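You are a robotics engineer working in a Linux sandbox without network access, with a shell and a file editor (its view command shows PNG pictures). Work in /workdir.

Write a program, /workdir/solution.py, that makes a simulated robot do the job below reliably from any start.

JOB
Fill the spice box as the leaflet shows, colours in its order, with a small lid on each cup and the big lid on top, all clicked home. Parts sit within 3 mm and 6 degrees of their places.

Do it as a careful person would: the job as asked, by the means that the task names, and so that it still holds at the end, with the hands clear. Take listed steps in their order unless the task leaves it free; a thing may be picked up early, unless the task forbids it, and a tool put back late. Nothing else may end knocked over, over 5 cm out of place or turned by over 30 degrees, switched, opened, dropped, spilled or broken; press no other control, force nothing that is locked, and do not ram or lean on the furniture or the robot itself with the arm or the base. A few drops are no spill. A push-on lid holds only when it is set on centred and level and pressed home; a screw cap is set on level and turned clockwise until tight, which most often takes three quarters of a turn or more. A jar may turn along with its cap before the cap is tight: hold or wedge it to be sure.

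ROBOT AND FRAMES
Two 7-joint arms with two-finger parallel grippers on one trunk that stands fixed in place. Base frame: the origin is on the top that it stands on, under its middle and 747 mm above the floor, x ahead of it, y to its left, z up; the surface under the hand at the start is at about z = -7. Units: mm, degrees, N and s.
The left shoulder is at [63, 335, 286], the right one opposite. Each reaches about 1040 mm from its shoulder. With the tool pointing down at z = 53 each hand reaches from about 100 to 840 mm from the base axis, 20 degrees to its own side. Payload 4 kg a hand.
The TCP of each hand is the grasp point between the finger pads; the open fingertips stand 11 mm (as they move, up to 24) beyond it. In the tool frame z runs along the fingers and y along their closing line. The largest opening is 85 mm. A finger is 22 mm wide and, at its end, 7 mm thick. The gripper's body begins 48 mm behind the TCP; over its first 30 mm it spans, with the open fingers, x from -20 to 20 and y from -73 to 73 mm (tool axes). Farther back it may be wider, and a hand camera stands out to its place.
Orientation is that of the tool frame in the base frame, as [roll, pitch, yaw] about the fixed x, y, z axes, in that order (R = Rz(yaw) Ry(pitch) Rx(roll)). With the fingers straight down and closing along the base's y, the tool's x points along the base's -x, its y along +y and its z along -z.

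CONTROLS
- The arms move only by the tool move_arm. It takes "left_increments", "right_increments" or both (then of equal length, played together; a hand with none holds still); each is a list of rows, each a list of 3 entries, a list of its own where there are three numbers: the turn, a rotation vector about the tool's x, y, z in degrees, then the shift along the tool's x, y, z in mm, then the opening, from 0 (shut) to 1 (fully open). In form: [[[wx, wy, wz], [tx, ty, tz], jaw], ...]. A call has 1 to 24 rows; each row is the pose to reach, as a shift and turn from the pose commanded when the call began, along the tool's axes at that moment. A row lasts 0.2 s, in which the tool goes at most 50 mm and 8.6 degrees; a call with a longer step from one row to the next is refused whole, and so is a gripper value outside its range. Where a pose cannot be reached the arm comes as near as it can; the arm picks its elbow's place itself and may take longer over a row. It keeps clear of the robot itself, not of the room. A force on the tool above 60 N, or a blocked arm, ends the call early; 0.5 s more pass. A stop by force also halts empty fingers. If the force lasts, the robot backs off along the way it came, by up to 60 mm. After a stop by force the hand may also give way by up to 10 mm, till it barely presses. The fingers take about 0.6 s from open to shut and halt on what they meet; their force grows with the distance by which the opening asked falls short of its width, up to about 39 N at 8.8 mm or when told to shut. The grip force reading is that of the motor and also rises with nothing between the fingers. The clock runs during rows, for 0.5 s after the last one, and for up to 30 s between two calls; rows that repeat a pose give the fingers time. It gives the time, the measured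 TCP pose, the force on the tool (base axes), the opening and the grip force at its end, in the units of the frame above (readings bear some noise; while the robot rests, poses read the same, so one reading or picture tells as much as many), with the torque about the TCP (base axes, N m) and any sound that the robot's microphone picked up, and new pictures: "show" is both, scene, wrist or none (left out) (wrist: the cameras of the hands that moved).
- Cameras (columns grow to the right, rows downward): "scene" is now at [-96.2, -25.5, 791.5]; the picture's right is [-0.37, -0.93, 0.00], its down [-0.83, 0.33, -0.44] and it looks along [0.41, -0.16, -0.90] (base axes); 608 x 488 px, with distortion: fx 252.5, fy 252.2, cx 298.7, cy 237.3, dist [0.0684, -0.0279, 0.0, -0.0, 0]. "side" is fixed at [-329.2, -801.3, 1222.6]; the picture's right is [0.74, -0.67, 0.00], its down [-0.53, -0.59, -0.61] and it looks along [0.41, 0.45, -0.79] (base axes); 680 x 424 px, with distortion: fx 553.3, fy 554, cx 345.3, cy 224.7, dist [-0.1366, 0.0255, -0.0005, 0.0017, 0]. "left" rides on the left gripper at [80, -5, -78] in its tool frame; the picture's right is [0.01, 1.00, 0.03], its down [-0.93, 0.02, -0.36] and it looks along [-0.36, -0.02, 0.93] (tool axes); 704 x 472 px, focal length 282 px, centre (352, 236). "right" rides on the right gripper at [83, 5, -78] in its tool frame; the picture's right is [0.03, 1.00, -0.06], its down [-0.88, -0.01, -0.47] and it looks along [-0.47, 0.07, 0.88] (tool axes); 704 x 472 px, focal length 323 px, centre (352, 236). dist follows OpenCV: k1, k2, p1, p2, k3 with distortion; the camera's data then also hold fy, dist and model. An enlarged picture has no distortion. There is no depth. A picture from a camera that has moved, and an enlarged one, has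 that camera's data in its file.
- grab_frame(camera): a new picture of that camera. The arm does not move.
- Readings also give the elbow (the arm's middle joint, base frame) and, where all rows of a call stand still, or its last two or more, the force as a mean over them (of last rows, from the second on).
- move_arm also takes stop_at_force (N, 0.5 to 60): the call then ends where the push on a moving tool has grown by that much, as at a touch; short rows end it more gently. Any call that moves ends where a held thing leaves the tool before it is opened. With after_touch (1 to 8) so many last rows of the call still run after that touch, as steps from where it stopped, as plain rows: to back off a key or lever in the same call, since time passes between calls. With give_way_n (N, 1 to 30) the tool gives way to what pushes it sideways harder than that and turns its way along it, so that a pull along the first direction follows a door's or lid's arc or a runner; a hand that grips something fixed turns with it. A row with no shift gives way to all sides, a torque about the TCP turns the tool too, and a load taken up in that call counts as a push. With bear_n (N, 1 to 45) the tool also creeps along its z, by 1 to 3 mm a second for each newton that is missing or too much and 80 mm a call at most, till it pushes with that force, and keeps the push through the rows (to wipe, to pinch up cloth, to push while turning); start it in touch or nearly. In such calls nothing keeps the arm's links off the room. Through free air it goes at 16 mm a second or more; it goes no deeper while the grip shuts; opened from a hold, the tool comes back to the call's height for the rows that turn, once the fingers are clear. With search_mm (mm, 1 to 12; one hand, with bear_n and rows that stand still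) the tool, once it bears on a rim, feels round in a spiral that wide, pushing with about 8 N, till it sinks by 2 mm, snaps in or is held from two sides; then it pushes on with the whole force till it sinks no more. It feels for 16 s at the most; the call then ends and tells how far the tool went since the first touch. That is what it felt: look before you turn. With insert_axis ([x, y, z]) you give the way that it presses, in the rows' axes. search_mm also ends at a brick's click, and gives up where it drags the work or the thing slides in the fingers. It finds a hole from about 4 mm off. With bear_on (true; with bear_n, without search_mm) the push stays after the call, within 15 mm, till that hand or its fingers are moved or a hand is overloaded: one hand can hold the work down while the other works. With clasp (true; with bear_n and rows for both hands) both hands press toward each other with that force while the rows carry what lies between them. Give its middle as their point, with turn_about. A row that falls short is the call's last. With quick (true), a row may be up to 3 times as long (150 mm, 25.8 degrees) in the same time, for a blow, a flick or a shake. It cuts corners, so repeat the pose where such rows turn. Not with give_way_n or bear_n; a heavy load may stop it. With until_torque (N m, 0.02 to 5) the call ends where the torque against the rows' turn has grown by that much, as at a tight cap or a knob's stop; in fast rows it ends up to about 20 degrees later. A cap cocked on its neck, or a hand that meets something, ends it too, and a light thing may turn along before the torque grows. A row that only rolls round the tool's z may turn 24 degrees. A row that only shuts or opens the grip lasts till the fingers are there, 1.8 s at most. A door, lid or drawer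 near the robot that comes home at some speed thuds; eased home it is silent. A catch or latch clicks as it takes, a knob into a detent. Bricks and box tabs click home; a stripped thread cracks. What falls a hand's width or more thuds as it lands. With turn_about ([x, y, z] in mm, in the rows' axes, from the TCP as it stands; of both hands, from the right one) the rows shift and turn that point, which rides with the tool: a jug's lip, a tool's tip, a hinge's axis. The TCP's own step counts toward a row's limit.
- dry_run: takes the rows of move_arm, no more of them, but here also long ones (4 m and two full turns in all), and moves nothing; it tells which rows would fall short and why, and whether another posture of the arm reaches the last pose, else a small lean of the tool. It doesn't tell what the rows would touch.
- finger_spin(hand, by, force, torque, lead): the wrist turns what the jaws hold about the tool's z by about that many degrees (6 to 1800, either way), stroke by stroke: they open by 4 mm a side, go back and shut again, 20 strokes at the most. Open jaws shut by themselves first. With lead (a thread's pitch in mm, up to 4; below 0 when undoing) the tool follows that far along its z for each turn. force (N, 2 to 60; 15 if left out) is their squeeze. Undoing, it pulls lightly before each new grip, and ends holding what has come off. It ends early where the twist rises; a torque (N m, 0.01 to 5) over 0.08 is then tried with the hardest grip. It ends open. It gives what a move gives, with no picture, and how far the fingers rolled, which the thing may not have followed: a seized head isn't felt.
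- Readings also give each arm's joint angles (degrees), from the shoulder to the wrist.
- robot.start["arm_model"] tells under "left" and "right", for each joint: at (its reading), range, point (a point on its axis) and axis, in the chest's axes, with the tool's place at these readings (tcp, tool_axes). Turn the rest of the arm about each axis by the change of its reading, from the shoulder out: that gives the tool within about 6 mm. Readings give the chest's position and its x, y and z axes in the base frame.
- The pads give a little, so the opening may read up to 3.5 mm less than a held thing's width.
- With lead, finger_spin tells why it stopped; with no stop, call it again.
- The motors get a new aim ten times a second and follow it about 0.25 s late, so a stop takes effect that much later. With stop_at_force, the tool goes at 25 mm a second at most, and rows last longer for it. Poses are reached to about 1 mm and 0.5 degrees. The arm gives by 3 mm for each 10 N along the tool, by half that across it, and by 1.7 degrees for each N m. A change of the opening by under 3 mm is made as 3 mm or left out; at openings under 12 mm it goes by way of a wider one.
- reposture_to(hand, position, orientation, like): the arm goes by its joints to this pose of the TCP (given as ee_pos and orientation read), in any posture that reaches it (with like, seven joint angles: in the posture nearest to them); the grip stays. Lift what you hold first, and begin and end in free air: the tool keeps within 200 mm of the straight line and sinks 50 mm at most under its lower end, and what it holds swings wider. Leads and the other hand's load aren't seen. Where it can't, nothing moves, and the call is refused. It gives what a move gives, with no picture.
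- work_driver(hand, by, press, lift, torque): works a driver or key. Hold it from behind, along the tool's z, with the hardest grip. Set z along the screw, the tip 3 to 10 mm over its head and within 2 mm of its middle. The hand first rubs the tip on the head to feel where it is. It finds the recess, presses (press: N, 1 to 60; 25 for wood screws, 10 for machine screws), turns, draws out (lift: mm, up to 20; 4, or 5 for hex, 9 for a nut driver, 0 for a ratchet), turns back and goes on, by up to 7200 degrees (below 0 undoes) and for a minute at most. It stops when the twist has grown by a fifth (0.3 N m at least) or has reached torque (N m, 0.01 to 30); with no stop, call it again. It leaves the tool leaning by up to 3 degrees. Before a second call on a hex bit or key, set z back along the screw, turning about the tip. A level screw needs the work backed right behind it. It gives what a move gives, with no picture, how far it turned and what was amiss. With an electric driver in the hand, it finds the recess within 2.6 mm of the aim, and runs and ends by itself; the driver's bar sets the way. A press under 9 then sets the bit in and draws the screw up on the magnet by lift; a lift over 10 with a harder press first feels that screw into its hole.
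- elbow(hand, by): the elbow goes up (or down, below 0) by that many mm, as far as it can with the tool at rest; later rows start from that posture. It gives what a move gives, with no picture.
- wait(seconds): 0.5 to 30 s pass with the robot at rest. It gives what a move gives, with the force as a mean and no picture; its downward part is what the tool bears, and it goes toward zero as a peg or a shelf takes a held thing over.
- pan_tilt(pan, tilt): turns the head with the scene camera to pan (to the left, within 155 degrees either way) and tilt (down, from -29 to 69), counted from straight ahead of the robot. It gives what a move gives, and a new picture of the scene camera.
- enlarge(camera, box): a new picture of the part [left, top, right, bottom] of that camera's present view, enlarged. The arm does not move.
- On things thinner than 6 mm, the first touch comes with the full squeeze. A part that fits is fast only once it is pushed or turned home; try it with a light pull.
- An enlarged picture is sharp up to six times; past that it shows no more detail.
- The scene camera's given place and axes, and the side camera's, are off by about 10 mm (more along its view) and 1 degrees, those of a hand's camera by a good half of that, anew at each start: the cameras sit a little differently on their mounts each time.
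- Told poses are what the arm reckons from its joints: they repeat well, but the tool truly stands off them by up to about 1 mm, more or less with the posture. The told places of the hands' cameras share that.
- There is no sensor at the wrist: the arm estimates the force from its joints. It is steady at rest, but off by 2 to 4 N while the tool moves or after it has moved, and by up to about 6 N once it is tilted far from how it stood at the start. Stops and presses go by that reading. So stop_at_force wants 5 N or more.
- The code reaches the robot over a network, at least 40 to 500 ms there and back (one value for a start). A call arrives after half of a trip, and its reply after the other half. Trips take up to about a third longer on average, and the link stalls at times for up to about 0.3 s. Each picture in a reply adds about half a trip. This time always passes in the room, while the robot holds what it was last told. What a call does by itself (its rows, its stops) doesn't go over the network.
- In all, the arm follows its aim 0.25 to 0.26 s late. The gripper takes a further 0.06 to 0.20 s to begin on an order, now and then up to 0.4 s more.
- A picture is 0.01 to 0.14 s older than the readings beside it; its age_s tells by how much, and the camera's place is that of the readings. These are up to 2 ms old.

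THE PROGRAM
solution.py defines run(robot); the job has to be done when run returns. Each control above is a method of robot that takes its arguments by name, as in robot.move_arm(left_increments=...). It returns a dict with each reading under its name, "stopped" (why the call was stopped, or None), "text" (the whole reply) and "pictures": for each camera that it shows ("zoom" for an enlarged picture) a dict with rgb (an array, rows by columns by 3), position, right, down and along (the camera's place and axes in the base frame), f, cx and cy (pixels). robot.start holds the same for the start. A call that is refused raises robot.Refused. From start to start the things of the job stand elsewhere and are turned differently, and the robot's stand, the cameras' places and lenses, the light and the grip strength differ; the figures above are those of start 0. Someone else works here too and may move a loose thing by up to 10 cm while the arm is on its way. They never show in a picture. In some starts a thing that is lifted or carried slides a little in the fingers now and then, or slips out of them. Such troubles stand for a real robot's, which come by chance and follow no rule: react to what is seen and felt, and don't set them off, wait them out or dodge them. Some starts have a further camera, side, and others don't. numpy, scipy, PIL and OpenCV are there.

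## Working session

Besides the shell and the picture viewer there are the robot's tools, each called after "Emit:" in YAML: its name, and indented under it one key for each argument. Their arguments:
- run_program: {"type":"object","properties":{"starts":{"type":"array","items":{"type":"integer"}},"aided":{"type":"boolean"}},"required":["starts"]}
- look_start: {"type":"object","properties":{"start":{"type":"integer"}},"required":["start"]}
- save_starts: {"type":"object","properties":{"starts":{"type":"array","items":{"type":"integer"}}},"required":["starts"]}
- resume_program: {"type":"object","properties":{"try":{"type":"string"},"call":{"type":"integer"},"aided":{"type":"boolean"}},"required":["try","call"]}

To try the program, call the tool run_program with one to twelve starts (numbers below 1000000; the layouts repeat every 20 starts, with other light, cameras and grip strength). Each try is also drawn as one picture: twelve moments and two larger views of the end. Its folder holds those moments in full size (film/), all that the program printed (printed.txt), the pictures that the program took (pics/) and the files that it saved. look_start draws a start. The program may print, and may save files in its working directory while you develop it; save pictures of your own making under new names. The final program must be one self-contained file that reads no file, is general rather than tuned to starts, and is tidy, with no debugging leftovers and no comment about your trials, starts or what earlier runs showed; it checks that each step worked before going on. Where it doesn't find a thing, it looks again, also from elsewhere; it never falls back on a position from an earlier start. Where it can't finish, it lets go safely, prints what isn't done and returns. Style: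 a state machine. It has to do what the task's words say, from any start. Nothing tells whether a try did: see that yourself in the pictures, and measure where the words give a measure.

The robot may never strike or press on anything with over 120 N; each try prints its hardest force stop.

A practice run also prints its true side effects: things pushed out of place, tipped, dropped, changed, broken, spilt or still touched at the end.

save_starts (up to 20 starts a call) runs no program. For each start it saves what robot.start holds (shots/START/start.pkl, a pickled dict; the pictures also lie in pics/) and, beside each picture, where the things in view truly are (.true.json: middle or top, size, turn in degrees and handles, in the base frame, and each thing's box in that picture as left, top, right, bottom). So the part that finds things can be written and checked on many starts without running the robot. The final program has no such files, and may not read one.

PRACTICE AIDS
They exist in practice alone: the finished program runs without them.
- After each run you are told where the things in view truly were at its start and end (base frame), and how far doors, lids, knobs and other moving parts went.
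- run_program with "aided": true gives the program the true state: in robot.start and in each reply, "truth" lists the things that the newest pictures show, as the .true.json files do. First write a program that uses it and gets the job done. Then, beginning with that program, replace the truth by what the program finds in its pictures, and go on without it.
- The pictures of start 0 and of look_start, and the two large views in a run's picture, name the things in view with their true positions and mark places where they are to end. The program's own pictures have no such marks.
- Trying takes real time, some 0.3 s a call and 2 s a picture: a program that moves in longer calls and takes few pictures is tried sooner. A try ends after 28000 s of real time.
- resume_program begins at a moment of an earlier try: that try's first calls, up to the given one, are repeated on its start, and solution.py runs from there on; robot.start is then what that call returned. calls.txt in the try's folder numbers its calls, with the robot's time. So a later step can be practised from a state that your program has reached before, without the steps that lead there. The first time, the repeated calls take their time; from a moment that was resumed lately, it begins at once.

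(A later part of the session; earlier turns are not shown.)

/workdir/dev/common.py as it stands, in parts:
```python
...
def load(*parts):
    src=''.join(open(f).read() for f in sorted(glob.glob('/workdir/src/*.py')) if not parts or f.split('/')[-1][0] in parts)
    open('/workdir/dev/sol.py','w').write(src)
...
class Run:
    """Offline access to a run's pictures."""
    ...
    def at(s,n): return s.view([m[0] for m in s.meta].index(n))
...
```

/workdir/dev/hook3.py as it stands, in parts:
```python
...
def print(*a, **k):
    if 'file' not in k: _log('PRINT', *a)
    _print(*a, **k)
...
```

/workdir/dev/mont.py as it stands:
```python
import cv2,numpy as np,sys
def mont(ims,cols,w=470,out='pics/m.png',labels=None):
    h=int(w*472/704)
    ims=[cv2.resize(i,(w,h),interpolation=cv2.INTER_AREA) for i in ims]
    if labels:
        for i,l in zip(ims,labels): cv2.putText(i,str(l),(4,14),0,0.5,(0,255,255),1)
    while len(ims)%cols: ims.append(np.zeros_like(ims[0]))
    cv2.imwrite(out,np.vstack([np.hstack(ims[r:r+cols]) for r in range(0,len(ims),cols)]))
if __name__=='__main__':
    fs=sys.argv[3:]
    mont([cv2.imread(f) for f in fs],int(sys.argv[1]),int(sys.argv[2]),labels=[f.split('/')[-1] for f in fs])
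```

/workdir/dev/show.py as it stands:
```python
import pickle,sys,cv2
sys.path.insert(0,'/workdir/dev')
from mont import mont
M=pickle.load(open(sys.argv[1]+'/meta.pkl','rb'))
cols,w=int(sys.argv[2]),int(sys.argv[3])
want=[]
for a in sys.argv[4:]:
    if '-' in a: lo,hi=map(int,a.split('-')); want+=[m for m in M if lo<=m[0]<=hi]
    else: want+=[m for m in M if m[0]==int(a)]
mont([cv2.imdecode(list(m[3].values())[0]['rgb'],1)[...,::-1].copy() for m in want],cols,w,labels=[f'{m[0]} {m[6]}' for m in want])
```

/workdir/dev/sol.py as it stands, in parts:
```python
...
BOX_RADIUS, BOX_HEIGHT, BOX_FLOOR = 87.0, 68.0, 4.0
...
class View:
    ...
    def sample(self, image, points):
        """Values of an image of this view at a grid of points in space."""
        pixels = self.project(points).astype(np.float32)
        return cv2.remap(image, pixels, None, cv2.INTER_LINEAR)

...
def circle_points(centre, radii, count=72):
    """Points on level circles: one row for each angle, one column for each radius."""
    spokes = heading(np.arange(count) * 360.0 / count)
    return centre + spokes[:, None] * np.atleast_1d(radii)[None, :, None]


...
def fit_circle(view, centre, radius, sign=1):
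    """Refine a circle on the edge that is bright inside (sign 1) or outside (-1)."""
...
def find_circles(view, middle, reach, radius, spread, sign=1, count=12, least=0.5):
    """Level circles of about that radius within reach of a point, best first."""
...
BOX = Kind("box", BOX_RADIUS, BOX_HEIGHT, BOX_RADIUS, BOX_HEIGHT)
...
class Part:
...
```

Emit:
run_program:
  starts: [1,2,3,4,5,6,7,8]
  aided: true

```text
start 1: the program ran to its end; ended at 489 s after 344 calls; force stops 0; side effects: none; picture: runs/010_start1/film.png
truly, at the start (base frame, mm): round spice box middle [303.0, -77.0, 32.0], turned -86.0 degrees; cumin cup middle [162.0, 143.0, 22.0], turned -74.0 degrees; fennel cup middle [349.0, 182.0, 22.0], turned 4.0 degrees; mustard cup middle [270.0, 327.0, 22.0], turned -18.0 degrees; split gram cup middle [344.0, 270.0, 22.0], turned -112.0 degrees; chilli cup middle [278.0, 115.0, 22.0], turned -97.0 degrees; turmeric cup middle [180.0, 342.0, 22.0], turned -32.0 degrees; lentil cup middle [274.0, 226.0, 22.0], turned 69.0 degrees; small clear lid middle [189.0, -247.0, 14.0], turned 173.0 degrees; small clear lid middle [292.0, -229.0, 14.0], turned 41.0 degrees; small clear lid middle [367.0, -220.0, 14.0], turned 166.0 degrees; small clear lid middle [223.0, -321.0, 14.0], turned 177.0 degrees; small clear lid middle [294.0, -319.0, 14.0], turned -43.0 degrees; small clear lid middle [371.0, -301.0, 14.0], turned 63.0 degrees; small clear lid middle [195.0, -385.0, 14.0], turned 102.0 degrees; big window lid middle [351.0, -445.0, 18.0], turned 32.0 degrees
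truly, at the end (base frame, mm): round spice box middle [303.0, -77.0, 32.0], turned -86.0 degrees; cumin cup middle [303.0, -77.0, 22.0], turned -106.0 degrees; fennel cup middle [361.0, -74.0, 22.0], turned -23.0 degrees; mustard cup middle [329.0, -26.0, 22.0], turned -71.0 degrees; split gram cup middle [271.0, -29.0, 22.0], turned -160.0 degrees; chilli cup middle [246.0, -81.0, 22.0], turned -118.0 degrees; turmeric cup middle [278.0, -127.0, 22.0], turned 35.0 degrees; lentil cup middle [334.0, -125.0, 22.0], turned 37.0 degrees; small clear lid middle [329.0, -26.0, 50.0], turned 137.0 degrees; small clear lid middle [246.0, -81.0, 50.0], turned 43.0 degrees; small clear lid middle [271.0, -29.0, 50.0], turned 137.0 degrees; small clear lid middle [361.0, -74.0, 50.0], turned -130.0 degrees; small clear lid middle [303.0, -77.0, 50.0], turned 46.0 degrees; small clear lid middle [334.0, -125.0, 50.0], turned 79.0 degrees; small clear lid middle [278.0, -127.0, 50.0], turned 167.0 degrees; big window lid middle [303.0, -77.0, 78.0], turned 100.0 degrees
done

start 2: the program ran to its end; ended at 554 s after 353 calls; force stops 0; side effects: spice lid is still touched; picture: runs/010_start2/film.png
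truly, at the start (base frame, mm): round spice box middle [326.0, 51.0, 26.0], turned -113.0 degrees; cumin cup middle [192.0, -282.0, 16.0], turned 73.0 degrees; fennel cup middle [266.0, 497.0, 16.0], turned -46.0 degrees; mustard cup middle [353.0, 251.0, 16.0], turned 148.0 degrees; split gram cup middle [465.0, 365.0, 16.0], turned -172.0 degrees; lentil cup middle [363.0, 469.0, 16.0], turned -44.0 degrees; chilli cup middle [364.0, 333.0, 16.0], turned 178.0 degrees; turmeric cup middle [438.0, 275.0, 16.0], turned 29.0 degrees; small clear lid middle [193.0, -142.0, 8.0], turned -163.0 degrees; small clear lid middle [287.0, -135.0, 8.0], turned -41.0 degrees; small clear lid middle [379.0, -140.0, 8.0], turned 138.0 degrees; small clear lid middle [197.0, -215.0, 8.0], turned 43.0 degrees; small clear lid middle [277.0, -205.0, 8.0], turned -168.0 degrees; small clear lid middle [398.0, -212.0, 8.0], turned 108.0 degrees; small clear lid middle [259.0, 342.0, 8.0], turned -49.0 degrees; big window lid middle [314.0, -337.0, 12.0], turned -104.0 degrees
truly, at the end (base frame, mm): round spice box middle [326.0, 51.0, 26.0], turned -113.0 degrees; cumin cup middle [326.0, 49.0, 16.0], turned 29.0 degrees; fennel cup middle [380.0, 45.0, 16.0], turned -127.0 degrees; mustard cup middle [358.0, 95.0, 16.0], turned 125.0 degrees; split gram cup middle [303.0, 101.0, 16.0], turned 139.0 degrees; lentil cup middle [270.0, 55.0, 16.0], turned -121.0 degrees; chilli cup middle [293.0, 5.0, 16.0], turned 123.0 degrees; turmeric cup middle [349.0, 0.0, 96.0], turned -12.0 degrees; small clear lid middle [270.0, 55.0, 43.0], turned -142.0 degrees; small clear lid middle [358.0, 95.0, 43.0], turned -15.0 degrees; small clear lid middle [380.0, 45.0, 43.0], turned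 152.0 degrees; small clear lid middle [349.0, 0.0, 124.0], turned 70.0 degrees; small clear lid middle [293.0, 5.0, 43.0], turned -154.0 degrees; small clear lid middle [303.0, 101.0, 43.0], turned 122.0 degrees; small clear lid middle [326.0, 49.0, 43.0], turned -80.0 degrees; big window lid middle [314.0, -337.0, 12.0], turned -104.0 degrees
Setback: the small lid is not where it was
Setback: the box is not where it was

start 3: the program ran to its end; ended at 617 s after 355 calls; force stops 0; side effects: none; picture: runs/010_start3/film.png
truly, at the start (base frame, mm): round spice box middle [281.0, 4.0, 32.0], turned 163.0 degrees; fennel cup middle [318.0, 377.0, 22.0], turned -138.0 degrees; turmeric cup middle [391.0, 216.0, 22.0], turned 24.0 degrees; mustard cup middle [391.0, 321.0, 22.0], turned 108.0 degrees; split gram cup middle [442.0, 60.0, 18.0], turned -73.0 degrees; lentil cup middle [302.0, 269.0, 22.0], turned -97.0 degrees; cumin cup middle [207.0, 252.0, 22.0], turned 179.0 degrees; chilli cup middle [215.0, 431.0, 22.0], turned -11.0 degrees; small clear lid middle [231.0, -231.0, 14.0], turned 136.0 degrees; small clear lid middle [321.0, -200.0, 14.0], turned 62.0 degrees; small clear lid middle [392.0, -220.0, 14.0], turned 155.0 degrees; small clear lid middle [238.0, -305.0, 14.0], turned -18.0 degrees; small clear lid middle [301.0, -268.0, 14.0], turned -86.0 degrees; small clear lid middle [392.0, -286.0, 14.0], turned 54.0 degrees; small clear lid middle [253.0, -378.0, 14.0], turned 96.0 degrees; big window lid middle [386.0, -418.0, 19.0], turned -44.0 degrees
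truly, at the end (base frame, mm): round spice box middle [284.0, 4.0, 32.0], turned 163.0 degrees; fennel cup middle [283.0, 5.0, 22.0], turned 155.0 degrees; turmeric cup middle [336.0, 5.0, 22.0], turned -7.0 degrees; mustard cup middle [310.0, 50.0, 22.0], turned 61.0 degrees; split gram cup middle [258.0, 52.0, 22.0], turned -55.0 degrees; lentil cup middle [231.0, 3.0, 22.0], turned -145.0 degrees; cumin cup middle [259.0, -41.0, 22.0], turned 144.0 degrees; chilli cup middle [311.0, -42.0, 22.0], turned -101.0 degrees; small clear lid middle [311.0, -42.0, 48.0], turned 107.0 degrees; small clear lid middle [310.0, 50.0, 48.0], turned 92.0 degrees; small clear lid middle [283.0, 5.0, 48.0], turned 157.0 degrees; small clear lid middle [336.0, 5.0, 48.0], turned 36.0 degrees; small clear lid middle [231.0, 3.0, 48.0], turned -80.0 degrees; small clear lid middle [259.0, -41.0, 48.0], turned 58.0 degrees; small clear lid middle [258.0, 52.0, 48.0], turned 172.0 degrees; big window lid middle [284.0, 4.0, 74.0], turned 26.0 degrees
done

start 4: the program ran to its end; ended at 492 s after 353 calls; force stops 0; side effects: none; picture: runs/010_start4/film.png
truly, at the start (base frame, mm): round spice box middle [434.0, 84.0, 29.0], turned 88.0 degrees; fennel cup middle [225.0, 395.0, 14.0], turned -133.0 degrees; turmeric cup middle [505.0, 306.0, 18.0], turned -53.0 degrees; mustard cup middle [337.0, 335.0, 18.0], turned 140.0 degrees; split gram cup middle [422.0, 355.0, 18.0], turned -8.0 degrees; lentil cup middle [406.0, 289.0, 18.0], turned 59.0 degrees; cumin cup middle [501.0, 394.0, 18.0], turned -8.0 degrees; chilli cup middle [423.0, 444.0, 18.0], turned 106.0 degrees; small clear lid middle [241.0, -107.0, 9.0], turned 146.0 degrees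; small clear lid middle [333.0, -105.0, 9.0], turned 137.0 degrees; small clear lid middle [425.0, -108.0, 9.0], turned -108.0 degrees; small clear lid middle [255.0, -199.0, 9.0], turned 8.0 degrees; small clear lid middle [329.0, -182.0, 9.0], turned 35.0 degrees; small clear lid middle [396.0, -177.0, 9.0], turned 33.0 degrees; small clear lid middle [241.0, -268.0, 9.0], turned -45.0 degrees; big window lid middle [369.0, -318.0, 14.0], turned 174.0 degrees
truly, at the end (base frame, mm): round spice box middle [436.0, 85.0, 29.0], turned 88.0 degrees; fennel cup middle [436.0, 85.0, 18.0], turned 173.0 degrees; turmeric cup middle [493.0, 81.0, 18.0], turned -80.0 degrees; mustard cup middle [468.0, 134.0, 18.0], turned 113.0 degrees; split gram cup middle [411.0, 138.0, 18.0], turned -72.0 degrees; lentil cup middle [378.0, 90.0, 18.0], turned 28.0 degrees; cumin cup middle [402.0, 37.0, 18.0], turned -57.0 degrees; chilli cup middle [460.0, 33.0, 18.0], turned 52.0 degrees; small clear lid middle [436.0, 85.0, 47.0], turned -180.0 degrees; small clear lid middle [468.0, 134.0, 47.0], turned 169.0 degrees; small clear lid middle [378.0, 90.0, 47.0], turned -95.0 degrees; small clear lid middle [402.0, 37.0, 47.0], turned 40.0 degrees; small clear lid middle [493.0, 81.0, 47.0], turned 20.0 degrees; small clear lid middle [411.0, 138.0, 47.0], turned 73.0 degrees; small clear lid middle [460.0, 33.0, 47.0], turned -39.0 degrees; big window lid middle [436.0, 85.0, 75.0], turned -141.0 degrees
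done

start 5: the program ran to its end; ended at 207 s after 100 calls; force stops 0; side effects: spice lid is still touched; picture: runs/010_start5/film.png
truly, at the start (base frame, mm): round spice box middle [369.0, 8.0, 25.0], turned -74.0 degrees; cumin cup middle [358.0, 397.0, 15.0], turned 141.0 degrees; fennel cup middle [317.0, 235.0, 15.0], turned 157.0 degrees; mustard cup middle [174.0, 416.0, 11.0], turned 11.0 degrees; split gram cup middle [424.0, 223.0, 15.0], turned 32.0 degrees; chilli cup middle [322.0, -236.0, 15.0], turned -19.0 degrees; turmeric cup middle [345.0, 294.0, 15.0], turned -81.0 degrees; lentil cup middle [231.0, 332.0, 15.0], turned -96.0 degrees; small clear lid middle [240.0, -158.0, 7.0], turned 133.0 degrees; small clear lid middle [340.0, -159.0, 7.0], turned -74.0 degrees; small clear lid middle [428.0, -154.0, 7.0], turned -37.0 degrees; small clear lid middle [216.0, -231.0, 7.0], turned 70.0 degrees; small clear lid middle [429.0, -240.0, 7.0], turned 0.0 degrees; small clear lid middle [420.0, 317.0, 7.0], turned -46.0 degrees; small clear lid middle [195.0, -333.0, 7.0], turned -114.0 degrees; big window lid middle [366.0, -361.0, 11.0], turned -26.0 degrees
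truly, at the end (base frame, mm): round spice box middle [369.0, 8.0, 25.0], turned -74.0 degrees; cumin cup middle [359.0, 397.0, 15.0], turned 141.0 degrees; fennel cup middle [317.0, 235.0, 15.0], turned 157.0 degrees; mustard cup middle [174.0, 416.0, 11.0], turned 11.0 degrees; split gram cup middle [424.0, 223.0, 15.0], turned 32.0 degrees; chilli cup middle [322.0, -236.0, 15.0], turned -19.0 degrees; turmeric cup middle [346.0, 294.0, 15.0], turned -81.0 degrees; lentil cup middle [231.0, 332.0, 15.0], turned -96.0 degrees; small clear lid middle [360.0, 397.0, 43.0], turned -141.0 degrees; small clear lid middle [340.0, -159.0, 7.0], turned -74.0 degrees; small clear lid middle [428.0, -154.0, 7.0], turned -37.0 degrees; small clear lid middle [216.0, -231.0, 7.0], turned 70.0 degrees; small clear lid middle [429.0, -240.0, 7.0], turned 0.0 degrees; small clear lid middle [420.0, 317.0, 7.0], turned -46.0 degrees; small clear lid middle [195.0, -333.0, 7.0], turned -114.0 degrees; big window lid middle [366.0, -361.0, 11.0], turned -26.0 degrees
Setback: no click

start 6: the program ran to its end; ended at 276 s after 167 calls; force stops 0; side effects: spice lid is still touched; picture: runs/010_start6/film.png
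truly, at the start (base frame, mm): round spice box middle [357.0, -47.0, 28.0], turned -106.0 degrees; cumin cup middle [327.0, 374.0, 18.0], turned -152.0 degrees; fennel cup middle [186.0, -285.0, 18.0], turned 35.0 degrees; lentil cup middle [417.0, 123.0, 18.0], turned 19.0 degrees; split gram cup middle [402.0, 195.0, 18.0], turned -124.0 degrees; turmeric cup middle [170.0, -359.0, 18.0], turned 99.0 degrees; mustard cup middle [208.0, -196.0, 18.0], turned 89.0 degrees; chilli cup middle [317.0, 264.0, 18.0], turned -148.0 degrees; small clear lid middle [239.0, 219.0, 10.0], turned 82.0 degrees; small clear lid middle [303.0, -210.0, 10.0], turned -7.0 degrees; small clear lid middle [407.0, 307.0, 10.0], turned 123.0 degrees; small clear lid middle [374.0, -248.0, 10.0], turned 161.0 degrees; small clear lid middle [285.0, -294.0, 10.0], turned -104.0 degrees; small clear lid middle [365.0, -323.0, 10.0], turned 81.0 degrees; small clear lid middle [242.0, 334.0, 10.0], turned -83.0 degrees; big window lid middle [277.0, -438.0, 15.0], turned 83.0 degrees
truly, at the end (base frame, mm): round spice box middle [357.0, -47.0, 28.0], turned -106.0 degrees; cumin cup middle [357.0, -47.0, 18.0], turned 148.0 degrees; fennel cup middle [414.0, -54.0, 18.0], turned -9.0 degrees; lentil cup middle [418.0, 124.0, 18.0], turned 19.0 degrees; split gram cup middle [402.0, 195.0, 18.0], turned -124.0 degrees; turmeric cup middle [170.0, -359.0, 18.0], turned 99.0 degrees; mustard cup middle [208.0, -196.0, 18.0], turned 89.0 degrees; chilli cup middle [317.0, 264.0, 18.0], turned -148.0 degrees; small clear lid middle [414.0, -54.0, 45.0], turned 67.0 degrees; small clear lid middle [357.0, -47.0, 45.0], turned 7.0 degrees; small clear lid middle [407.0, 307.0, 10.0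], turned 123.0 degrees; small clear lid middle [374.0, -248.0, 10.0], turned 161.0 degrees; small clear lid middle [285.0, -294.0, 10.0], turned -104.0 degrees; small clear lid middle [418.0, 124.0, 46.0], turned 97.0 degrees; small clear lid middle [242.0, 334.0, 10.0], turned -83.0 degrees; big window lid middle [277.0, -438.0, 15.0], turned 83.0 degrees
Setback: no click

start 7: the program ran to its end; ended at 627 s after 396 calls; force stops 0; side effects: none; picture: runs/010_start7/film.png
truly, at the start (base frame, mm): round spice box middle [275.0, -70.0, 32.0], turned 41.0 degrees; cumin cup middle [367.0, 258.0, 21.0], turned 159.0 degrees; fennel cup middle [33.0, 166.0, 17.0], turned -67.0 degrees; mustard cup middle [303.0, 284.0, 21.0], turned -174.0 degrees; split gram cup middle [308.0, 123.0, 21.0], turned 164.0 degrees; chilli cup middle [395.0, 167.0, 21.0], turned 60.0 degrees; turmeric cup middle [416.0, -251.0, 21.0], turned -70.0 degrees; lentil cup middle [242.0, 343.0, 21.0], turned 92.0 degrees; small clear lid middle [224.0, -267.0, 13.0], turned -47.0 degrees; small clear lid middle [325.0, -264.0, 13.0], turned -5.0 degrees; small clear lid middle [320.0, 190.0, 13.0], turned 56.0 degrees; small clear lid middle [239.0, -338.0, 13.0], turned 76.0 degrees; small clear lid middle [307.0, -345.0, 13.0], turned 150.0 degrees; small clear lid middle [437.0, -324.0, 13.0], turned 139.0 degrees; small clear lid middle [246.0, -406.0, 13.0], turned -173.0 degrees; big window lid middle [378.0, -459.0, 17.0], turned -124.0 degrees
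truly, at the end (base frame, mm): round spice box middle [275.0, -70.0, 32.0], turned 41.0 degrees; cumin cup middle [275.0, -70.0, 22.0], turned 111.0 degrees; fennel cup middle [334.0, -69.0, 22.0], turned -161.0 degrees; mustard cup middle [300.0, -17.0, 22.0], turned 141.0 degrees; split gram cup middle [243.0, -20.0, 22.0], turned 163.0 degrees; chilli cup middle [216.0, -74.0, 22.0], turned 17.0 degrees; turmeric cup middle [248.0, -122.0, 22.0], turned -34.0 degrees; lentil cup middle [307.0, -118.0, 22.0], turned 57.0 degrees; small clear lid middle [300.0, -17.0, 51.0], turned -28.0 degrees; small clear lid middle [334.0, -69.0, 51.0], turned 24.0 degrees; small clear lid middle [275.0, -70.0, 51.0], turned 68.0 degrees; small clear lid middle [216.0, -74.0, 51.0], turned 38.0 degrees; small clear lid middle [248.0, -122.0, 51.0], turned -113.0 degrees; small clear lid middle [307.0, -118.0, 51.0], turned -128.0 degrees; small clear lid middle [243.0, -20.0, 51.0], turned -61.0 degrees; big window lid middle [275.0, -70.0, 79.0], turned -52.0 degrees
Setback: missed the knob
done

start 8: the program ran to its end; ended at 639 s after 353 calls; force stops 0; side effects: none; picture: runs/010_start8/film.png
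truly, at the start (base frame, mm): round spice box middle [280.0, 24.0, 28.0], turned -25.0 degrees; fennel cup middle [455.0, 252.0, 17.0], turned -49.0 degrees; chilli cup middle [284.0, 242.0, 17.0], turned -31.0 degrees; turmeric cup middle [357.0, 376.0, 17.0], turned 3.0 degrees; split gram cup middle [243.0, 458.0, 17.0], turned -50.0 degrees; cumin cup middle [375.0, 293.0, 17.0], turned 95.0 degrees; mustard cup middle [285.0, -331.0, 17.0], turned -33.0 degrees; lentil cup middle [435.0, 368.0, 17.0], turned -74.0 degrees; small clear lid middle [269.0, -147.0, 8.0], turned 154.0 degrees; small clear lid middle [377.0, -164.0, 8.0], turned -135.0 degrees; small clear lid middle [457.0, 87.0, 4.0], turned -99.0 degrees; small clear lid middle [277.0, -247.0, 8.0], turned -76.0 degrees; small clear lid middle [348.0, -231.0, 8.0], turned 154.0 degrees; small clear lid middle [449.0, -224.0, 8.0], turned -131.0 degrees; small clear lid middle [376.0, 199.0, 8.0], turned -91.0 degrees; big window lid middle [416.0, -381.0, 13.0], turned -92.0 degrees
truly, at the end (base frame, mm): round spice box middle [280.0, 25.0, 28.0], turned -25.0 degrees; fennel cup middle [280.0, 25.0, 17.0], turned -92.0 degrees; chilli cup middle [339.0, 26.0, 17.0], turned -48.0 degrees; turmeric cup middle [308.0, 76.0, 17.0], turned -52.0 degrees; split gram cup middle [250.0, 74.0, 17.0], turned -138.0 degrees; cumin cup middle [222.0, 23.0, 17.0], turned 39.0 degrees; mustard cup middle [252.0, -27.0, 17.0], turned 25.0 degrees; lentil cup middle [311.0, -26.0, 17.0], turned -135.0 degrees; small clear lid middle [280.0, 25.0, 46.0], turned 166.0 degrees; small clear lid middle [311.0, -26.0, 46.0], turned -133.0 degrees; small clear lid middle [308.0, 76.0, 46.0], turned -113.0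 degrees; small clear lid middle [222.0, 23.0, 46.0], turned -69.0 degrees; small clear lid middle [339.0, 26.0, 46.0], turned 171.0 degrees; small clear lid middle [252.0, -27.0, 46.0], turned -74.0 degrees; small clear lid middle [250.0, 74.0, 46.0], turned -122.0 degrees; big window lid middle [280.0, 25.0, 75.0], turned -26.0 degrees
done
```

```bash
cd /workdir; cat > dev/ctx.sh <<'E'
#!/bin/bash
# context before each setback
grep -B${2:-8} -A${3:-0} "PRINT Setback" $1/log.txt | sed 's/J \[[^]]*\]//; s/stopped in row//; s/(left hand)://; s/(right hand)://; s/  */ /g' | cut -c1-${4:-200}
E
chmod +x dev/ctx.sh; for s in 2 5 6 7; do echo == $s; dev/ctx.sh runs/010_start$s 9; done; for s in 1 2 3 4 5 6 7 8; do tail -1 runs/010_start$s/log.txt; done
```

```text
== 2
[76] part small lid None [ 397.43 -213.83 19.01] 7 [('small cle', [398.0, -212.0], [-4.0, 20.0], 0)]
[76] part small lid None [ 196.43 -215.32 19.39] 6 [('small cle', [197.0, -215.0], [-4.0, 20.0], 0)]
[76] part small lid None [257.81 342.12 19.66] 5 [('small cle', [259.0, 342.0], [-4.0, 20.0], 0)]
[76] part big lid None [ 312.88 -338.08 6.71] 6 [('big windo', [314.0, -337.0], [-4.0, 29.0], 0)]
[76] STATE choose
[76] plan left -10 small lid [257.81 342.12 19.66] close_cup
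[76] STATE pick
[78] . move l 13 146.4 [260.3, 341.8, 80.6] F [1.8, -0.5, 0.6] w 29.5 
[79] . elbo l 0 147.9 [260.6, 341.9, 80.6] F [0.5, -0.3, 0.7] w 29.5 left hand out of reach, approached as far as the arm can: row 1
[80] PRINT Setback: the small lid is not where it was
--
[342] aim tcp [436.32 274.86 64.27] foot [436.88 274.78 31.36]
[343] . move l 3 540.6 [436.7, 275.4, 85.2] F [-0.1, -0.9, -0.2] w 14.0 
[344] . move l 3 541.9 [436.3, 274.6, 80.1] F [0.2, -1.4, 0.8] w 14.0 
[345] . move l 2 543.0 [436.2, 274.6, 75.1] F [0.5, -0.8, -0.1] w 14.0 
[346] . move l 11 546.0 [436.4, 275.1, 64.3] F [0.4, -1.7, 0.6] w 14.0 heard: snap 11 TOUCH
[347] . move l 2 547.1 [436.5, 275.0, 64.3] F [0.3, -1.7, 0.5] w 14.0 
[348] inhand closed cup [437.08 274.92 55.15] [('turmeric ', [437.0, 275.0], [-5.0, 36.0], 0), ('small cle', [437.0, 274.0], [31.0, 55.0], 0)]
[348] STATE pack
[350] . move l 19 552.3 [348.5, 0.7, 144.6] F [0.1, -1.1, -1.5] w 14.0 
[351] PRINT Setback: the box is not where it was
== 5
[91] locate cup was [358.19 397.04 35.5 ] now [357.6 396.8 35.5] r 25.68 sup 0.85/0.94 con 0.44 [('cumin cup', [358.0, 397.0], [-5.0, 35.0], 0), ('small cle', [360.0, 396.0], [73.0, 98.0], 0)]
[92] inhand small lid [359.74 395.36 102.22] [('cumin cup', [358.0, 397.0], [-5.0, 35.0], 0), ('small cle', [360.0, 396.0], [73.0, 98.0], 0)]
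[92] aim tcp [358.05 396.9 64.85] foot [357.6 396.8 30.45]
[93] . move l 3 195.5 [357.5, 397.3, 85.2] F [-0.7, 1.2, -0.5] w 14.1 
[94] . move l 3 197.1 [358.3, 397.2, 81.4] F [-0.6, 2.1, -0.8] w 14.1 
[95] . move l 3 198.7 [358.2, 396.3, 75.3] F [-0.4, 1.8, -0.1] w 14.1 
[96] . move l 10 200.8 [358.5, 396.4, 71.3] F [-0.9, 1.9, 0.9] w 14.1 6 TOUCH
[97] . move l 4 202.7 [359.0, 396.7, 71.0] F [-1.4, 1.6, 7.9] w 14.1 
[98] . move l 4 204.4 [359.2, 396.9, 70.8] F [-1.7, 1.2, 15.5] w 14.1 
[98] PRINT Setback: no click
== 6
[158] inhand small lid [416.6 122.74 106.04] [('lentil cu', [417.0, 123.0], [-2.0, 38.0], 0), ('small cle', [417.0, 122.0], [79.0, 104.0], 0)]
[158] aim tcp [416.47 122.84 67.54] foot [416.61 123.03 33.8 ]
[159] . move r 3 265.3 [416.2, 123.4, 89.4] F [0.4, -2.1, 1.2] w 14.0 
[160] . move r 3 266.6 [416.5, 122.2, 82.5] F [0.8, -2.7, 1.8] w 14.0 
[161] . move r 2 267.7 [416.8, 122.5, 78.3] F [1.6, -1.7, 1.5] w 14.0 
[162] . move r 11 270.2 [417.1, 123.9, 72.6] F [1.3, -1.0, 1.7] w 14.0 9 TOUCH
[163] . move r 4 271.8 [417.1, 123.9, 72.5] F [1.7, -1.0, 5.2] w 14.0 
[164] . move r 4 273.3 [417.3, 124.9, 72.5] F [1.0, -2.0, 9.9] w 14.0 
[165] . move r 4 274.8 [417.7, 125.1, 72.3] F [0.3, -2.5, 14.3] w 14.0 
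[165] PRINT Setback: no click
== 7
[284] plan right 10 small lid [ 436.76 -323.78 24.6 ] close_cup
[284] STATE pick
[286] . move r 11 460.3 [417.5, -335.3, 84.7] F [-0.7, 0.9, 2.0] w 31.4 
[287] locate small lid was [ 436.76 -323.78 24.6 ] now [ 437.22 -324.72 24.6 ] r 6.66 sup 0.72/1.00 con 0.57 [('small cle', [437.0, -324.0], [0.0, 25.0], 0)]
[288] . move r 3 462.1 [434.8, -325.4, 58.8] F [-1.0, 0.1, 2.2] w 31.4 
[289] . move r 3 463.4 [434.8, -326.4, 49.5] F [-0.2, 0.0, 1.3] w 31.4 
[290] . move r 4 464.9 [434.5, -326.8, 38.6] F [0.3, 0.2, 1.6] w 31.4 
[291] . move r 3 466.2 [434.8, -326.6, 35.3] F [0.3, 0.3, 1.6] w 31.4 
[292] . move r 2 467.7 [434.8, -325.8, 35.3] F [-0.5, -0.8, 1.1] w 0.0 
[292] PRINT Setback: missed the knob
[344] real 664.1628777980804 cpu 66.982900651
[353] real 689.2032470703125 cpu 80.473619546
[355] real 708.7748429775238 cpu 63.736775909
[353] real 658.5552372932434 cpu 65.756149239
[100] real 348.18242168426514 cpu 58.429324086
[167] real 405.8750114440918 cpu 59.95546384
[396] real 732.3843743801117 cpu 79.911904607
[353] real 748.5366673469543 cpu 66.137630948
```

```bash
cd /workdir && cat > dev/events.py <<'E'
import pickle,sys,re,numpy as np
for f in sys.argv[1:]:
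    M=pickle.load(open(f+'/meta.pkl','rb')); known=[]; out=[]
    for n,call,cam,pics,rd,truth,state in M:
        tcps=[np.array(rd[h+'_ee_pos']) for h in('left','right')]
        for t in truth or []:
            c=np.array(t['centre'])
            same=[k for k in known if k['name']==t['name']]
            if any(np.linalg.norm(c-k['centre'])<4 for k in same): continue
            known.append(t)
            near=min(np.linalg.norm((c-p)[:2]) for p in tcps)<22
            if t['name'].startswith('small') and state=='look_round' and len(same)<7: continue
            if same and not near: out.append(f"[{n} {state}] {t['name'][:8]} {c.astype(int).tolist()} tilt {t['tilt']} yaw {t['yaw']}"+('' if t['name'].startswith('small') else f" from {same[-1]['centre']} yaw {same[-1]['yaw']}"))
    print(f); [print('   ',o) for o in out[:8]]
    for l in open(f+'/log.txt'):
        m=re.match(r"\[(\d+)\]\s+inhand ([a-z ]+) \[([^\]]*)\] (.*)",l)
        if m:
            p=np.array(m[3].split(),float); T=[t for t in eval(m[4]) if t[0][:3]==('big' if 'big' in m[2] else 'sma')]
            top=p[2]+(22.4 if 'big' in m[2] else .5)
            if not T: print('    lost',l[:80]); continue
            t=min(T,key=lambda t:abs(t[2][1]-top)); d=np.array([*t[1],t[2][1]])-[p[0],p[1],top]
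            if np.abs(d).max()>2 or t[3]>1: print('    inhand',m[1],m[2],d.round(1),'tilt',t[3])
E
python3 dev/events.py runs/008_start0 runs/010_start*
```

```text
runs/008_start0
    inhand 300 small lid [0.4 0.9 2. ] tilt 1
runs/010_start1
runs/010_start2
    [80 pick] small cl [251, 270, 8] tilt 0 yaw -51.0
runs/010_start3
runs/010_start4
    inhand 265 small lid [ 0.9 -0.5 -4.5] tilt 0
    inhand 271 closed cup [ 0.8  0.  -4.4] tilt 0
    inhand 276 closed cup [ 0.8 -0.2 -3.7] tilt 0
    inhand 329 big lid [-0.6 -0.7  2.2] tilt 0
    inhand 333 big lid [ 0.7 -0.3  6.8] tilt 3
runs/010_start5
    inhand 92 small lid [ 0.3  0.6 -4.7] tilt 0
runs/010_start6
    inhand 158 small lid [ 0.4 -0.7 -2.5] tilt 0
runs/010_start7
    [294 recover] small cl [348, -300, 13] tilt 0 yaw 138.0
runs/010_start8
```

```bash
cd /workdir && cat > dev/lg.sh <<'E'
#!/bin/bash
# log lines of a run between two call numbers
awk -v a=$2 -v b=$3 '{n=substr($1,2)+0} n>=a && n<=b' $1/log.txt | sed 's/J \[[^]]*\]//; s/stopped in row//; s/(left hand)://; s/(right hand)://; s/\.0\([],]\)/\1/g; s/  */ /g; s/hand out of reach.*/OOR/' | cut -c1-${4:-170}
E
chmod +x dev/lg.sh; dev/lg.sh runs/010_start4 259 271;  dev/lg.sh runs/010_start4 322 353; python3 dev/show.py runs/010_start4 4 400 260-276 329-353
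```

```text
[259] inhand small lid [ 255.02 -197.87 19.91] [('small cle', [255, -199], [-3, 22], 0)]
[259] STATE close_cup
[261] . move l 17 367.0 [362.8, 65.3, 114] F [3.7, 0.5, -2.7] w 14.8 
[262] . move l 16 370.8 [500.2, 394.7, 118.4] F [1.7, 1.3, -3] w 14.4 
[263] . elbo l 0 372.2 [500.3, 394.5, 118.5] F [2.4, 0, -0.4] w 14.4 left OOR
[264] locate cup was [500.45 394.94 38.97] now [500.12 394.1 38.97] r 25.56 sup 0.88/0.96 con 0.48 [('cumin cup', [501, 394], [-3, 39], 0), ('small cle', [501, 394], [80,
[265] inhand small lid [500.13 394.46 109. ] [('cumin cup', [501, 394], [-3, 39], 0), ('small cle', [501, 394], [80, 105], 0)]
[265] aim tcp [500.33 394.13 68.01] foot [500.12 394.1 33.73]
[266] . move l 3 373.7 [499.3, 394.2, 88.1] F [1.3, 1.4, -2] w 14.4 
[267] . move l 2 374.6 [500.9, 394.1, 84.1] F [1.1, 1.7, -1] w 14.4 
[268] . move l 3 375.8 [500.3, 394.1, 78.7] F [1.9, 0.5, -0.5] w 14.4 
[269] . move l 11 377.9 [500.4, 394, 72.4] F [2.5, 1.7, 0.9] w 14.4 heard: snap 8 TOUCH
[270] . move l 2 378.9 [500.4, 394, 72.4] F [2.6, 1.7, 0.8] w 14.4 
[271] inhand closed cup [500.21 393.97 62.9 ] [('cumin cup', [501, 394], [-3, 39], 0), ('small cle', [501, 394], [34, 59], 0)]
[271] STATE pack
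[322] . move r 14 450.1 [368.9, -316.7, 81.6] F [1.2, -0.3, 1.9] w 45.2 
[323] locate big lid was [ 369.07 -317.31 6.37] now [ 368.63 -317.87 6.37] r 68.68 sup 0.82/0.85 con 0.58 [('big windo', [369, -318], [-3, 31], 0)]
[324] . move r 3 451.4 [369, -317.8, 56] F [-0.5, -0.9, 2.5] w 45.2 
[325] . move r 3 452.6 [368.8, -317.9, 46] F [0.2, 0.1, 2.1] w 45.2 
[326] . move r 4 454.0 [369, -318.4, 35.7] F [0.7, 1, 1.3] w 45.2 
[327] . move r 4 455.3 [367.5, -317.6, 31.1] F [0.4, 0.5, 1.6] w 45.2 
[328] . move r 2 456.5 [367.9, -317.4, 31.5] F [-0.2, 2.1, 1] w 28.9 
[329] inhand big lid [ 368.6 -317.28 6.37] [('big windo', [368, -318], [-3, 31], 0)]
[329] STATE close_box
[331] . move r 22 461.6 [387.8, 31.9, 140.9] F [0.1, -1.2, -0.1] w 28.9 
[332] locate box was [433.58 83.94 63.68] now [434.88 84.78 63.68] r 86.97 sup 0.57/0.69 con 0.49 [('round spi', [434, 84], [-7, 65], 0), ('fennel cu', [435, 84], [-3, 39
[333] inhand big lid [388.26 32.27 115.77] [('big windo', [389, 32], [99, 145], 3)]
[333] aim tcp [434.41 84.25 92.79] foot [434.88 84.78 56.34]
[334] . move r 5 463.5 [435.7, 84.5, 114] F [0.8, -0.3, -1.6] w 28.9 
[335] . move r 3 464.6 [433.2, 84.8, 108.4] F [0.1, -0.5, -0.4] w 28.9 
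[336] . move r 2 465.6 [434.7, 83.4, 104.2] F [-0.3, -0.3, -1.1] w 28.9 
[337] . move r 11 467.5 [434.8, 84.4, 98.9] F [0.7, -0.3, 1.1] w 28.9 7 TOUCH
[338] . move r 4 468.8 [435, 84.1, 98.7] F [0.4, -0.2, 5.8] w 28.9 
[339] . move r 4 470.2 [435.1, 84.3, 97.7] F [-0.8, -2.7, 10.4] w 28.9 
[340] . move r 4 471.5 [435.5, 84.7, 95.8] F [1.3, -0.8, 10.9] w 28.9 
[341] . move r 4 472.9 [435.8, 84.7, 95.3] F [0.1, -1.7, 14.3] w 28.9 
[342] . move r 4 474.2 [436.1, 85, 95.2] F [-1.3, -3.2, 19.4] w 28.9 
[343] . move r 4 475.6 [436.2, 85.1, 95.1] F [-1.5, -4.3, 24.3] w 28.9 
[344] . move r 4 477.0 [436.3, 85.2, 95.1] F [-2.7, -5.9, 29.2] w 28.9 
[345] . move r 4 478.3 [436.4, 85.4, 95] F [-4, -7.4, 34.1] w 28.9 
[346] . move r 4 479.7 [436.5, 85.4, 94.8] F [-5.2, -7.5, 38.7] w 28.9 
[347] . move r 4 481.0 [436.2, 85.4, 93.6] F [-6.6, -10.2, 42.8] w 28.9 heard: snap
[348] . move r 7 483.0 [436.3, 85.6, 93.6] F [0.3, -1.2, 14.1] w 28.9 
[349] . move r 2 485.0 [436.3, 85.6, 93.5] F [0.2, 0.5, 1.7] w 40.1 
[350] . move r 6 486.7 [435.2, 84.1, 145.6] F [0, -0.2, 0.3] w 40.1 
[353] . move r 22 491.9 [244.1, -592, 260.5] F [0.7, 2, 0.9] w 40.1 
[353] PRINT done
[353] real 658.5552372932434 cpu 65.756149239
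```

View /workdir/pics/m.png

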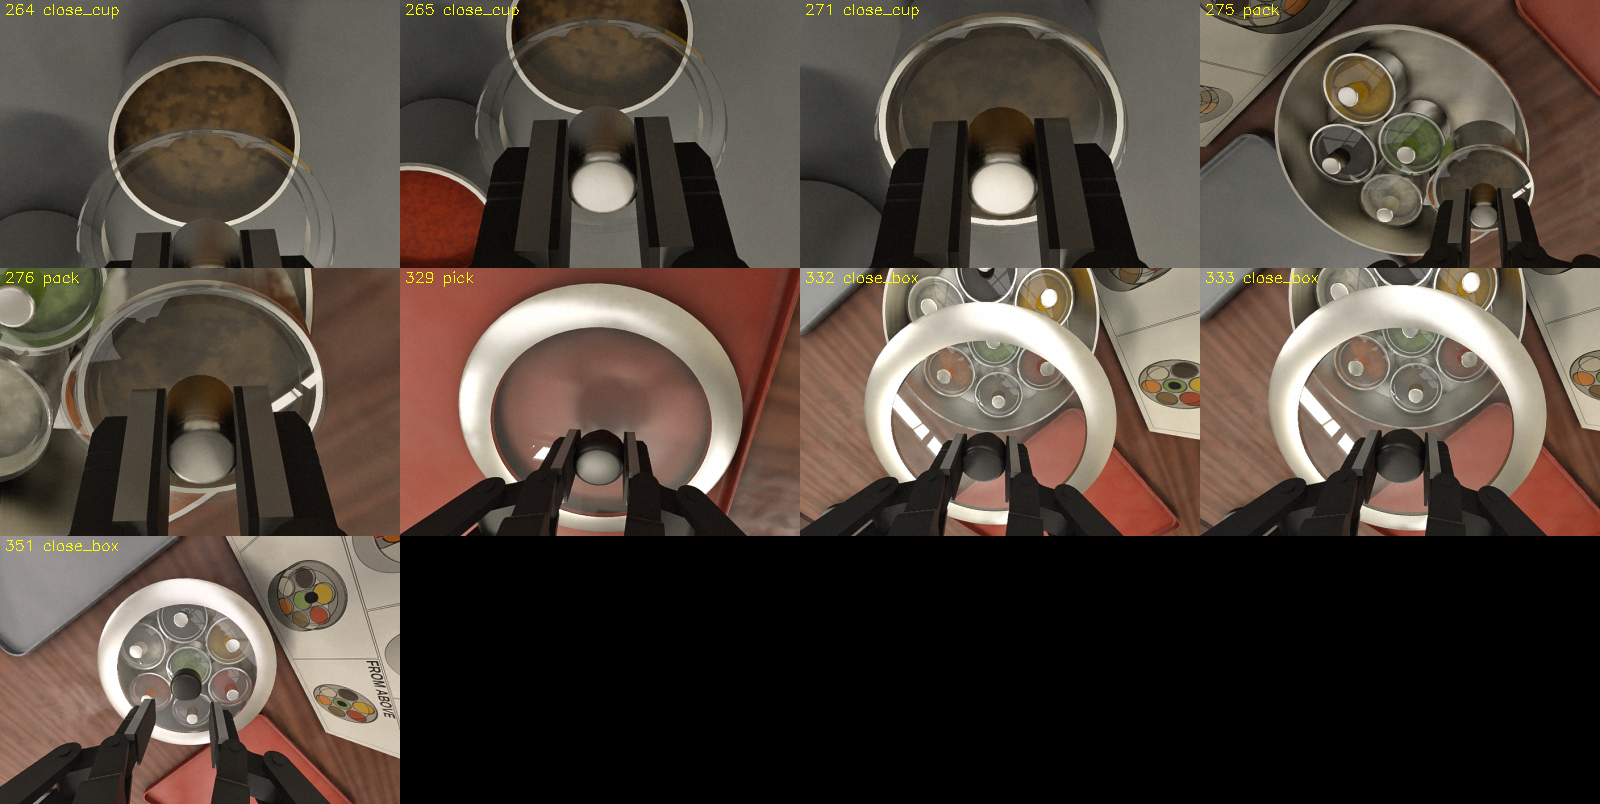

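```bash
cd /workdir && python3 dev/show.py runs/010_start2 2 704 351 80; grep -h "locate box" runs/010_start*/log.txt | sed 's/.* r //' | cut -c1-32 | sort -k3 | head -8; for s in 1 2 3 4 5 6 7 8; do grep -m1 scale runs/010_start$s/log.txt | sed 's/  */ /g; s/array//g'; done; grep -c DRY runs/010_start*/log.txt; grep -h plan runs/010_start*/log.txt | awk '{print $4,$NF}' | sort | uniq -c
```

```text
88.12 sup 0.36/0.67 con 0.72 [('
87.15 sup 0.39/0.72 con 0.58 [('
87.55 sup 0.42/0.72 con 0.64 [('
87.41 sup 0.42/0.91 con 0.63 [('
87.36 sup 0.43/0.78 con 0.62 [('
87.45 sup 0.44/0.67 con 0.63 [('
86.74 sup 0.48/0.61 con 0.43 [('
86.88 sup 0.48/0.61 con 0.57 [('
[72] scale 181.2 table -2.5 places [0, 1, 2, 3, 4, 5, 6] box [302.81 -77.25 67.88] mounts [([-1.01, -0.96, 11.36, -0.33, 0.28, -0.1 ]), ([ 7.65, -3.25, 0.73, 0.11, -0.52, -0.02])]
[76] scale 175.9 table -8.1 places [0, 1, 2, 3, 4, 5, 6] box [325.51 50.63 60.28] mounts [([ 1.72, 2.86, -5.12, 0.03, 0.27, -0.33]), ([ 6.17, 3.26, 0.69, -0.13, -0.11, -0.04])]
[76] scale 166.9 table -1.1 places [0, 1, 2, 3, 4, 5, 6] box [280.96 4.53 63.72] mounts [([-0.63, 4.78, -2.48, 0.97, 0.61, -0.2 ]), ([-4.4 , -1.1 , 3.52, -0.03, -0.09, 0.1 ])]
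[76] scale 183.4 table -7.6 places [0, 1, 2, 3, 4, 5, 6] box [434.15 85.18 63.68] mounts [([ -3.65, -0.34, -20.11, -0.21, 0.62, 0.08]), ([ 4.89, 4.46, -5.42, -0.17, -0.05, -0.31])]
[76] scale 177.0 table -9.7 places [0, 1, 2, 3, 4, 5, 6] box [369.51 7.53 59.14] mounts [([ 0.34, -2.21, -7.42, -0.16, 0.32, 0.1 ]), ([ 3.75, 4.54, -7.07, -0.39, -0.13, 0.07])]
[71] scale 176.0 table -6.0 places [0, 1, 2, 3, 4, 5, 6] box [357.47 -46.24 62.38] mounts [([-4.9 , 6.98, 18.39, -0.17, 0.66, 0.1 ]), ([-3.44, -2.65, 14.84, 0.45, -0.61, -0.03])]
[72] scale 185.8 table -3.6 places [0, 1, 2, 3, 4, 5, 6] box [274.29 -69.89 68.63] mounts [([ 3.87, -9.77, -6.17, 0.47, 0.42, 0.2 ]), ([ 6.86, -0.05, -4.19, 0. , 0.47, 0.3 ])]
[72] scale 185.7 table -7.6 places [0, 1, 2, 3, 4, 5, 6] box [279.99 24.34 64.55] mounts [([ 5.86, -2.02, 14.42, 0.29, 0.16, 0.14]), ([ -4.27, -3.1 , -19.46, -0.15, 0.19, 0.05])]
runs/010_start1/log.txt:0
runs/010_start2/log.txt:0
runs/010_start3/log.txt:0
runs/010_start4/log.txt:0
runs/010_start5/log.txt:0
runs/010_start6/log.txt:0
runs/010_start7/log.txt:0
runs/010_start8/log.txt:0
     10 -10 close_cup
      1 -17 close_cup
      1 -23 close_cup
      5 0 close_box
     33 0 close_cup
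      3 10 close_cup
```

View /workdir/pics/m.png

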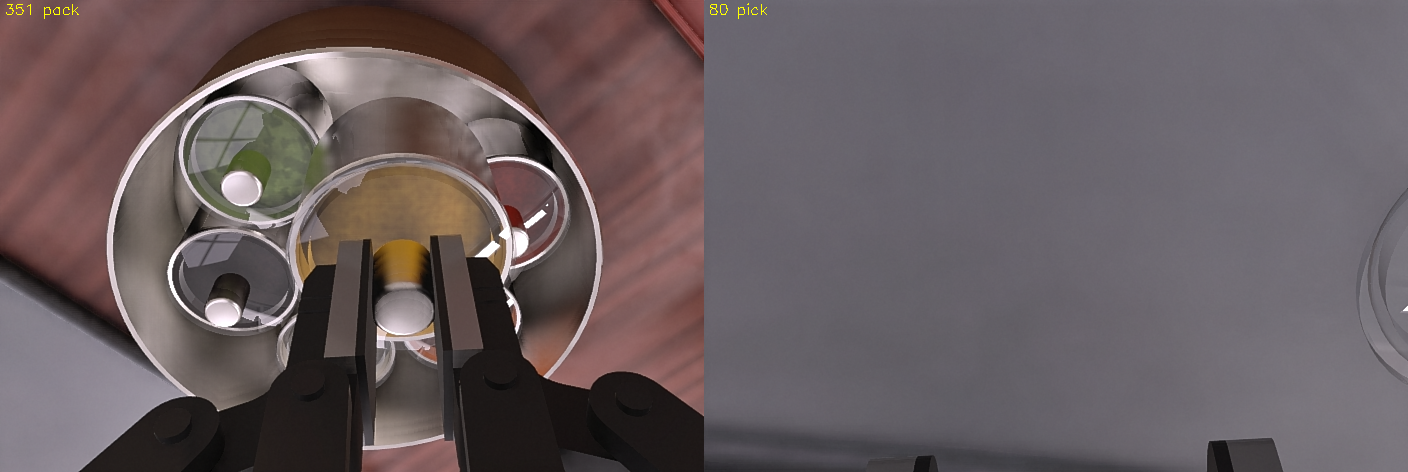

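```bash
cd /workdir && cat >> dev/common.py <<'E'

def logged(folder):
    """A Run with the calibration that its log tells."""
    import re
    R=Run(folder); t=R.table
    l=[l for l in open(folder+'/log.txt') if '] scale ' in l][0]
    t.scale=float(re.search(r'scale (\S+)',l)[1])/175; t.height=float(re.search(r'table (\S+)',l)[1])
    t.box=Part(BOX,np.array(re.search(r'box \[([^\]]*)\]',l)[1].split(),float))
    ms=re.findall(r'array\(\[([^\]]*)\]',l)
    for h,m in zip(('left','right','scene'),ms): R.cams[h].mount=np.array(m.split(','),float)
    return R
E
cat > dev/t7.py <<'E'
from common import *
R=logged('runs/010_start2'); s=R.table.scale
ims=[]
for n in (351,316,281):
    n=max(m[0] for m in R.meta if m[0]<=n and m[6]=='pack' and m[1]=='enlarge' and (m[0]==351 or any(k[0]==m[0]+1 and k[1]=='enlarge' for k in R.meta)))
    v=R.at(n); c=R.table.box.mark
    f=fit_circle(v,c,s*BOX_RADIUS); print(n,v.cam,f and (f.centre,f.radius/s,f.support,f.visible),[(x.centre,x.support) for x in find_circles(v,c,10,s*BOX_RADIUS,0.07,1,2,0.1)])
    P=circle_points(c,s*BOX_RADIUS+np.linspace(-5,5,101),1200)
    ims.append(v.sample(v.rgb,P).transpose(1,0,2)[...,::-1])
cv2.imwrite('pics/m.png',np.vstack(ims))
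E
python3 dev/t7.py
```

```text
351 left (array([324.63,  51.85,  60.28]), np.float64(87.1740931692488), np.float64(0.5166666666666667), np.float64(0.6)) [(array([325.41,  51.93,  60.28]), np.float64(0.3))]
287 left (array([325.54,  51.01,  60.28]), np.float64(87.02696508916628), np.float64(0.6833333333333333), np.float64(0.7666666666666667)) [(array([325.53,  51.02,  60.28]), np.float64(0.6833333333333333))]
252 left (array([325.29,  50.57,  60.28]), np.float64(87.04494253545583), np.float64(0.6083333333333333), np.float64(0.6833333333333333)) [(array([325.29,  50.58,  60.28]), np.float64(0.6083333333333333))][ WARN:0@0.610] global loadsave.cpp:1063 imwrite_ Unsupported depth image for selected encoder is fallbacked to CV_8U.
```

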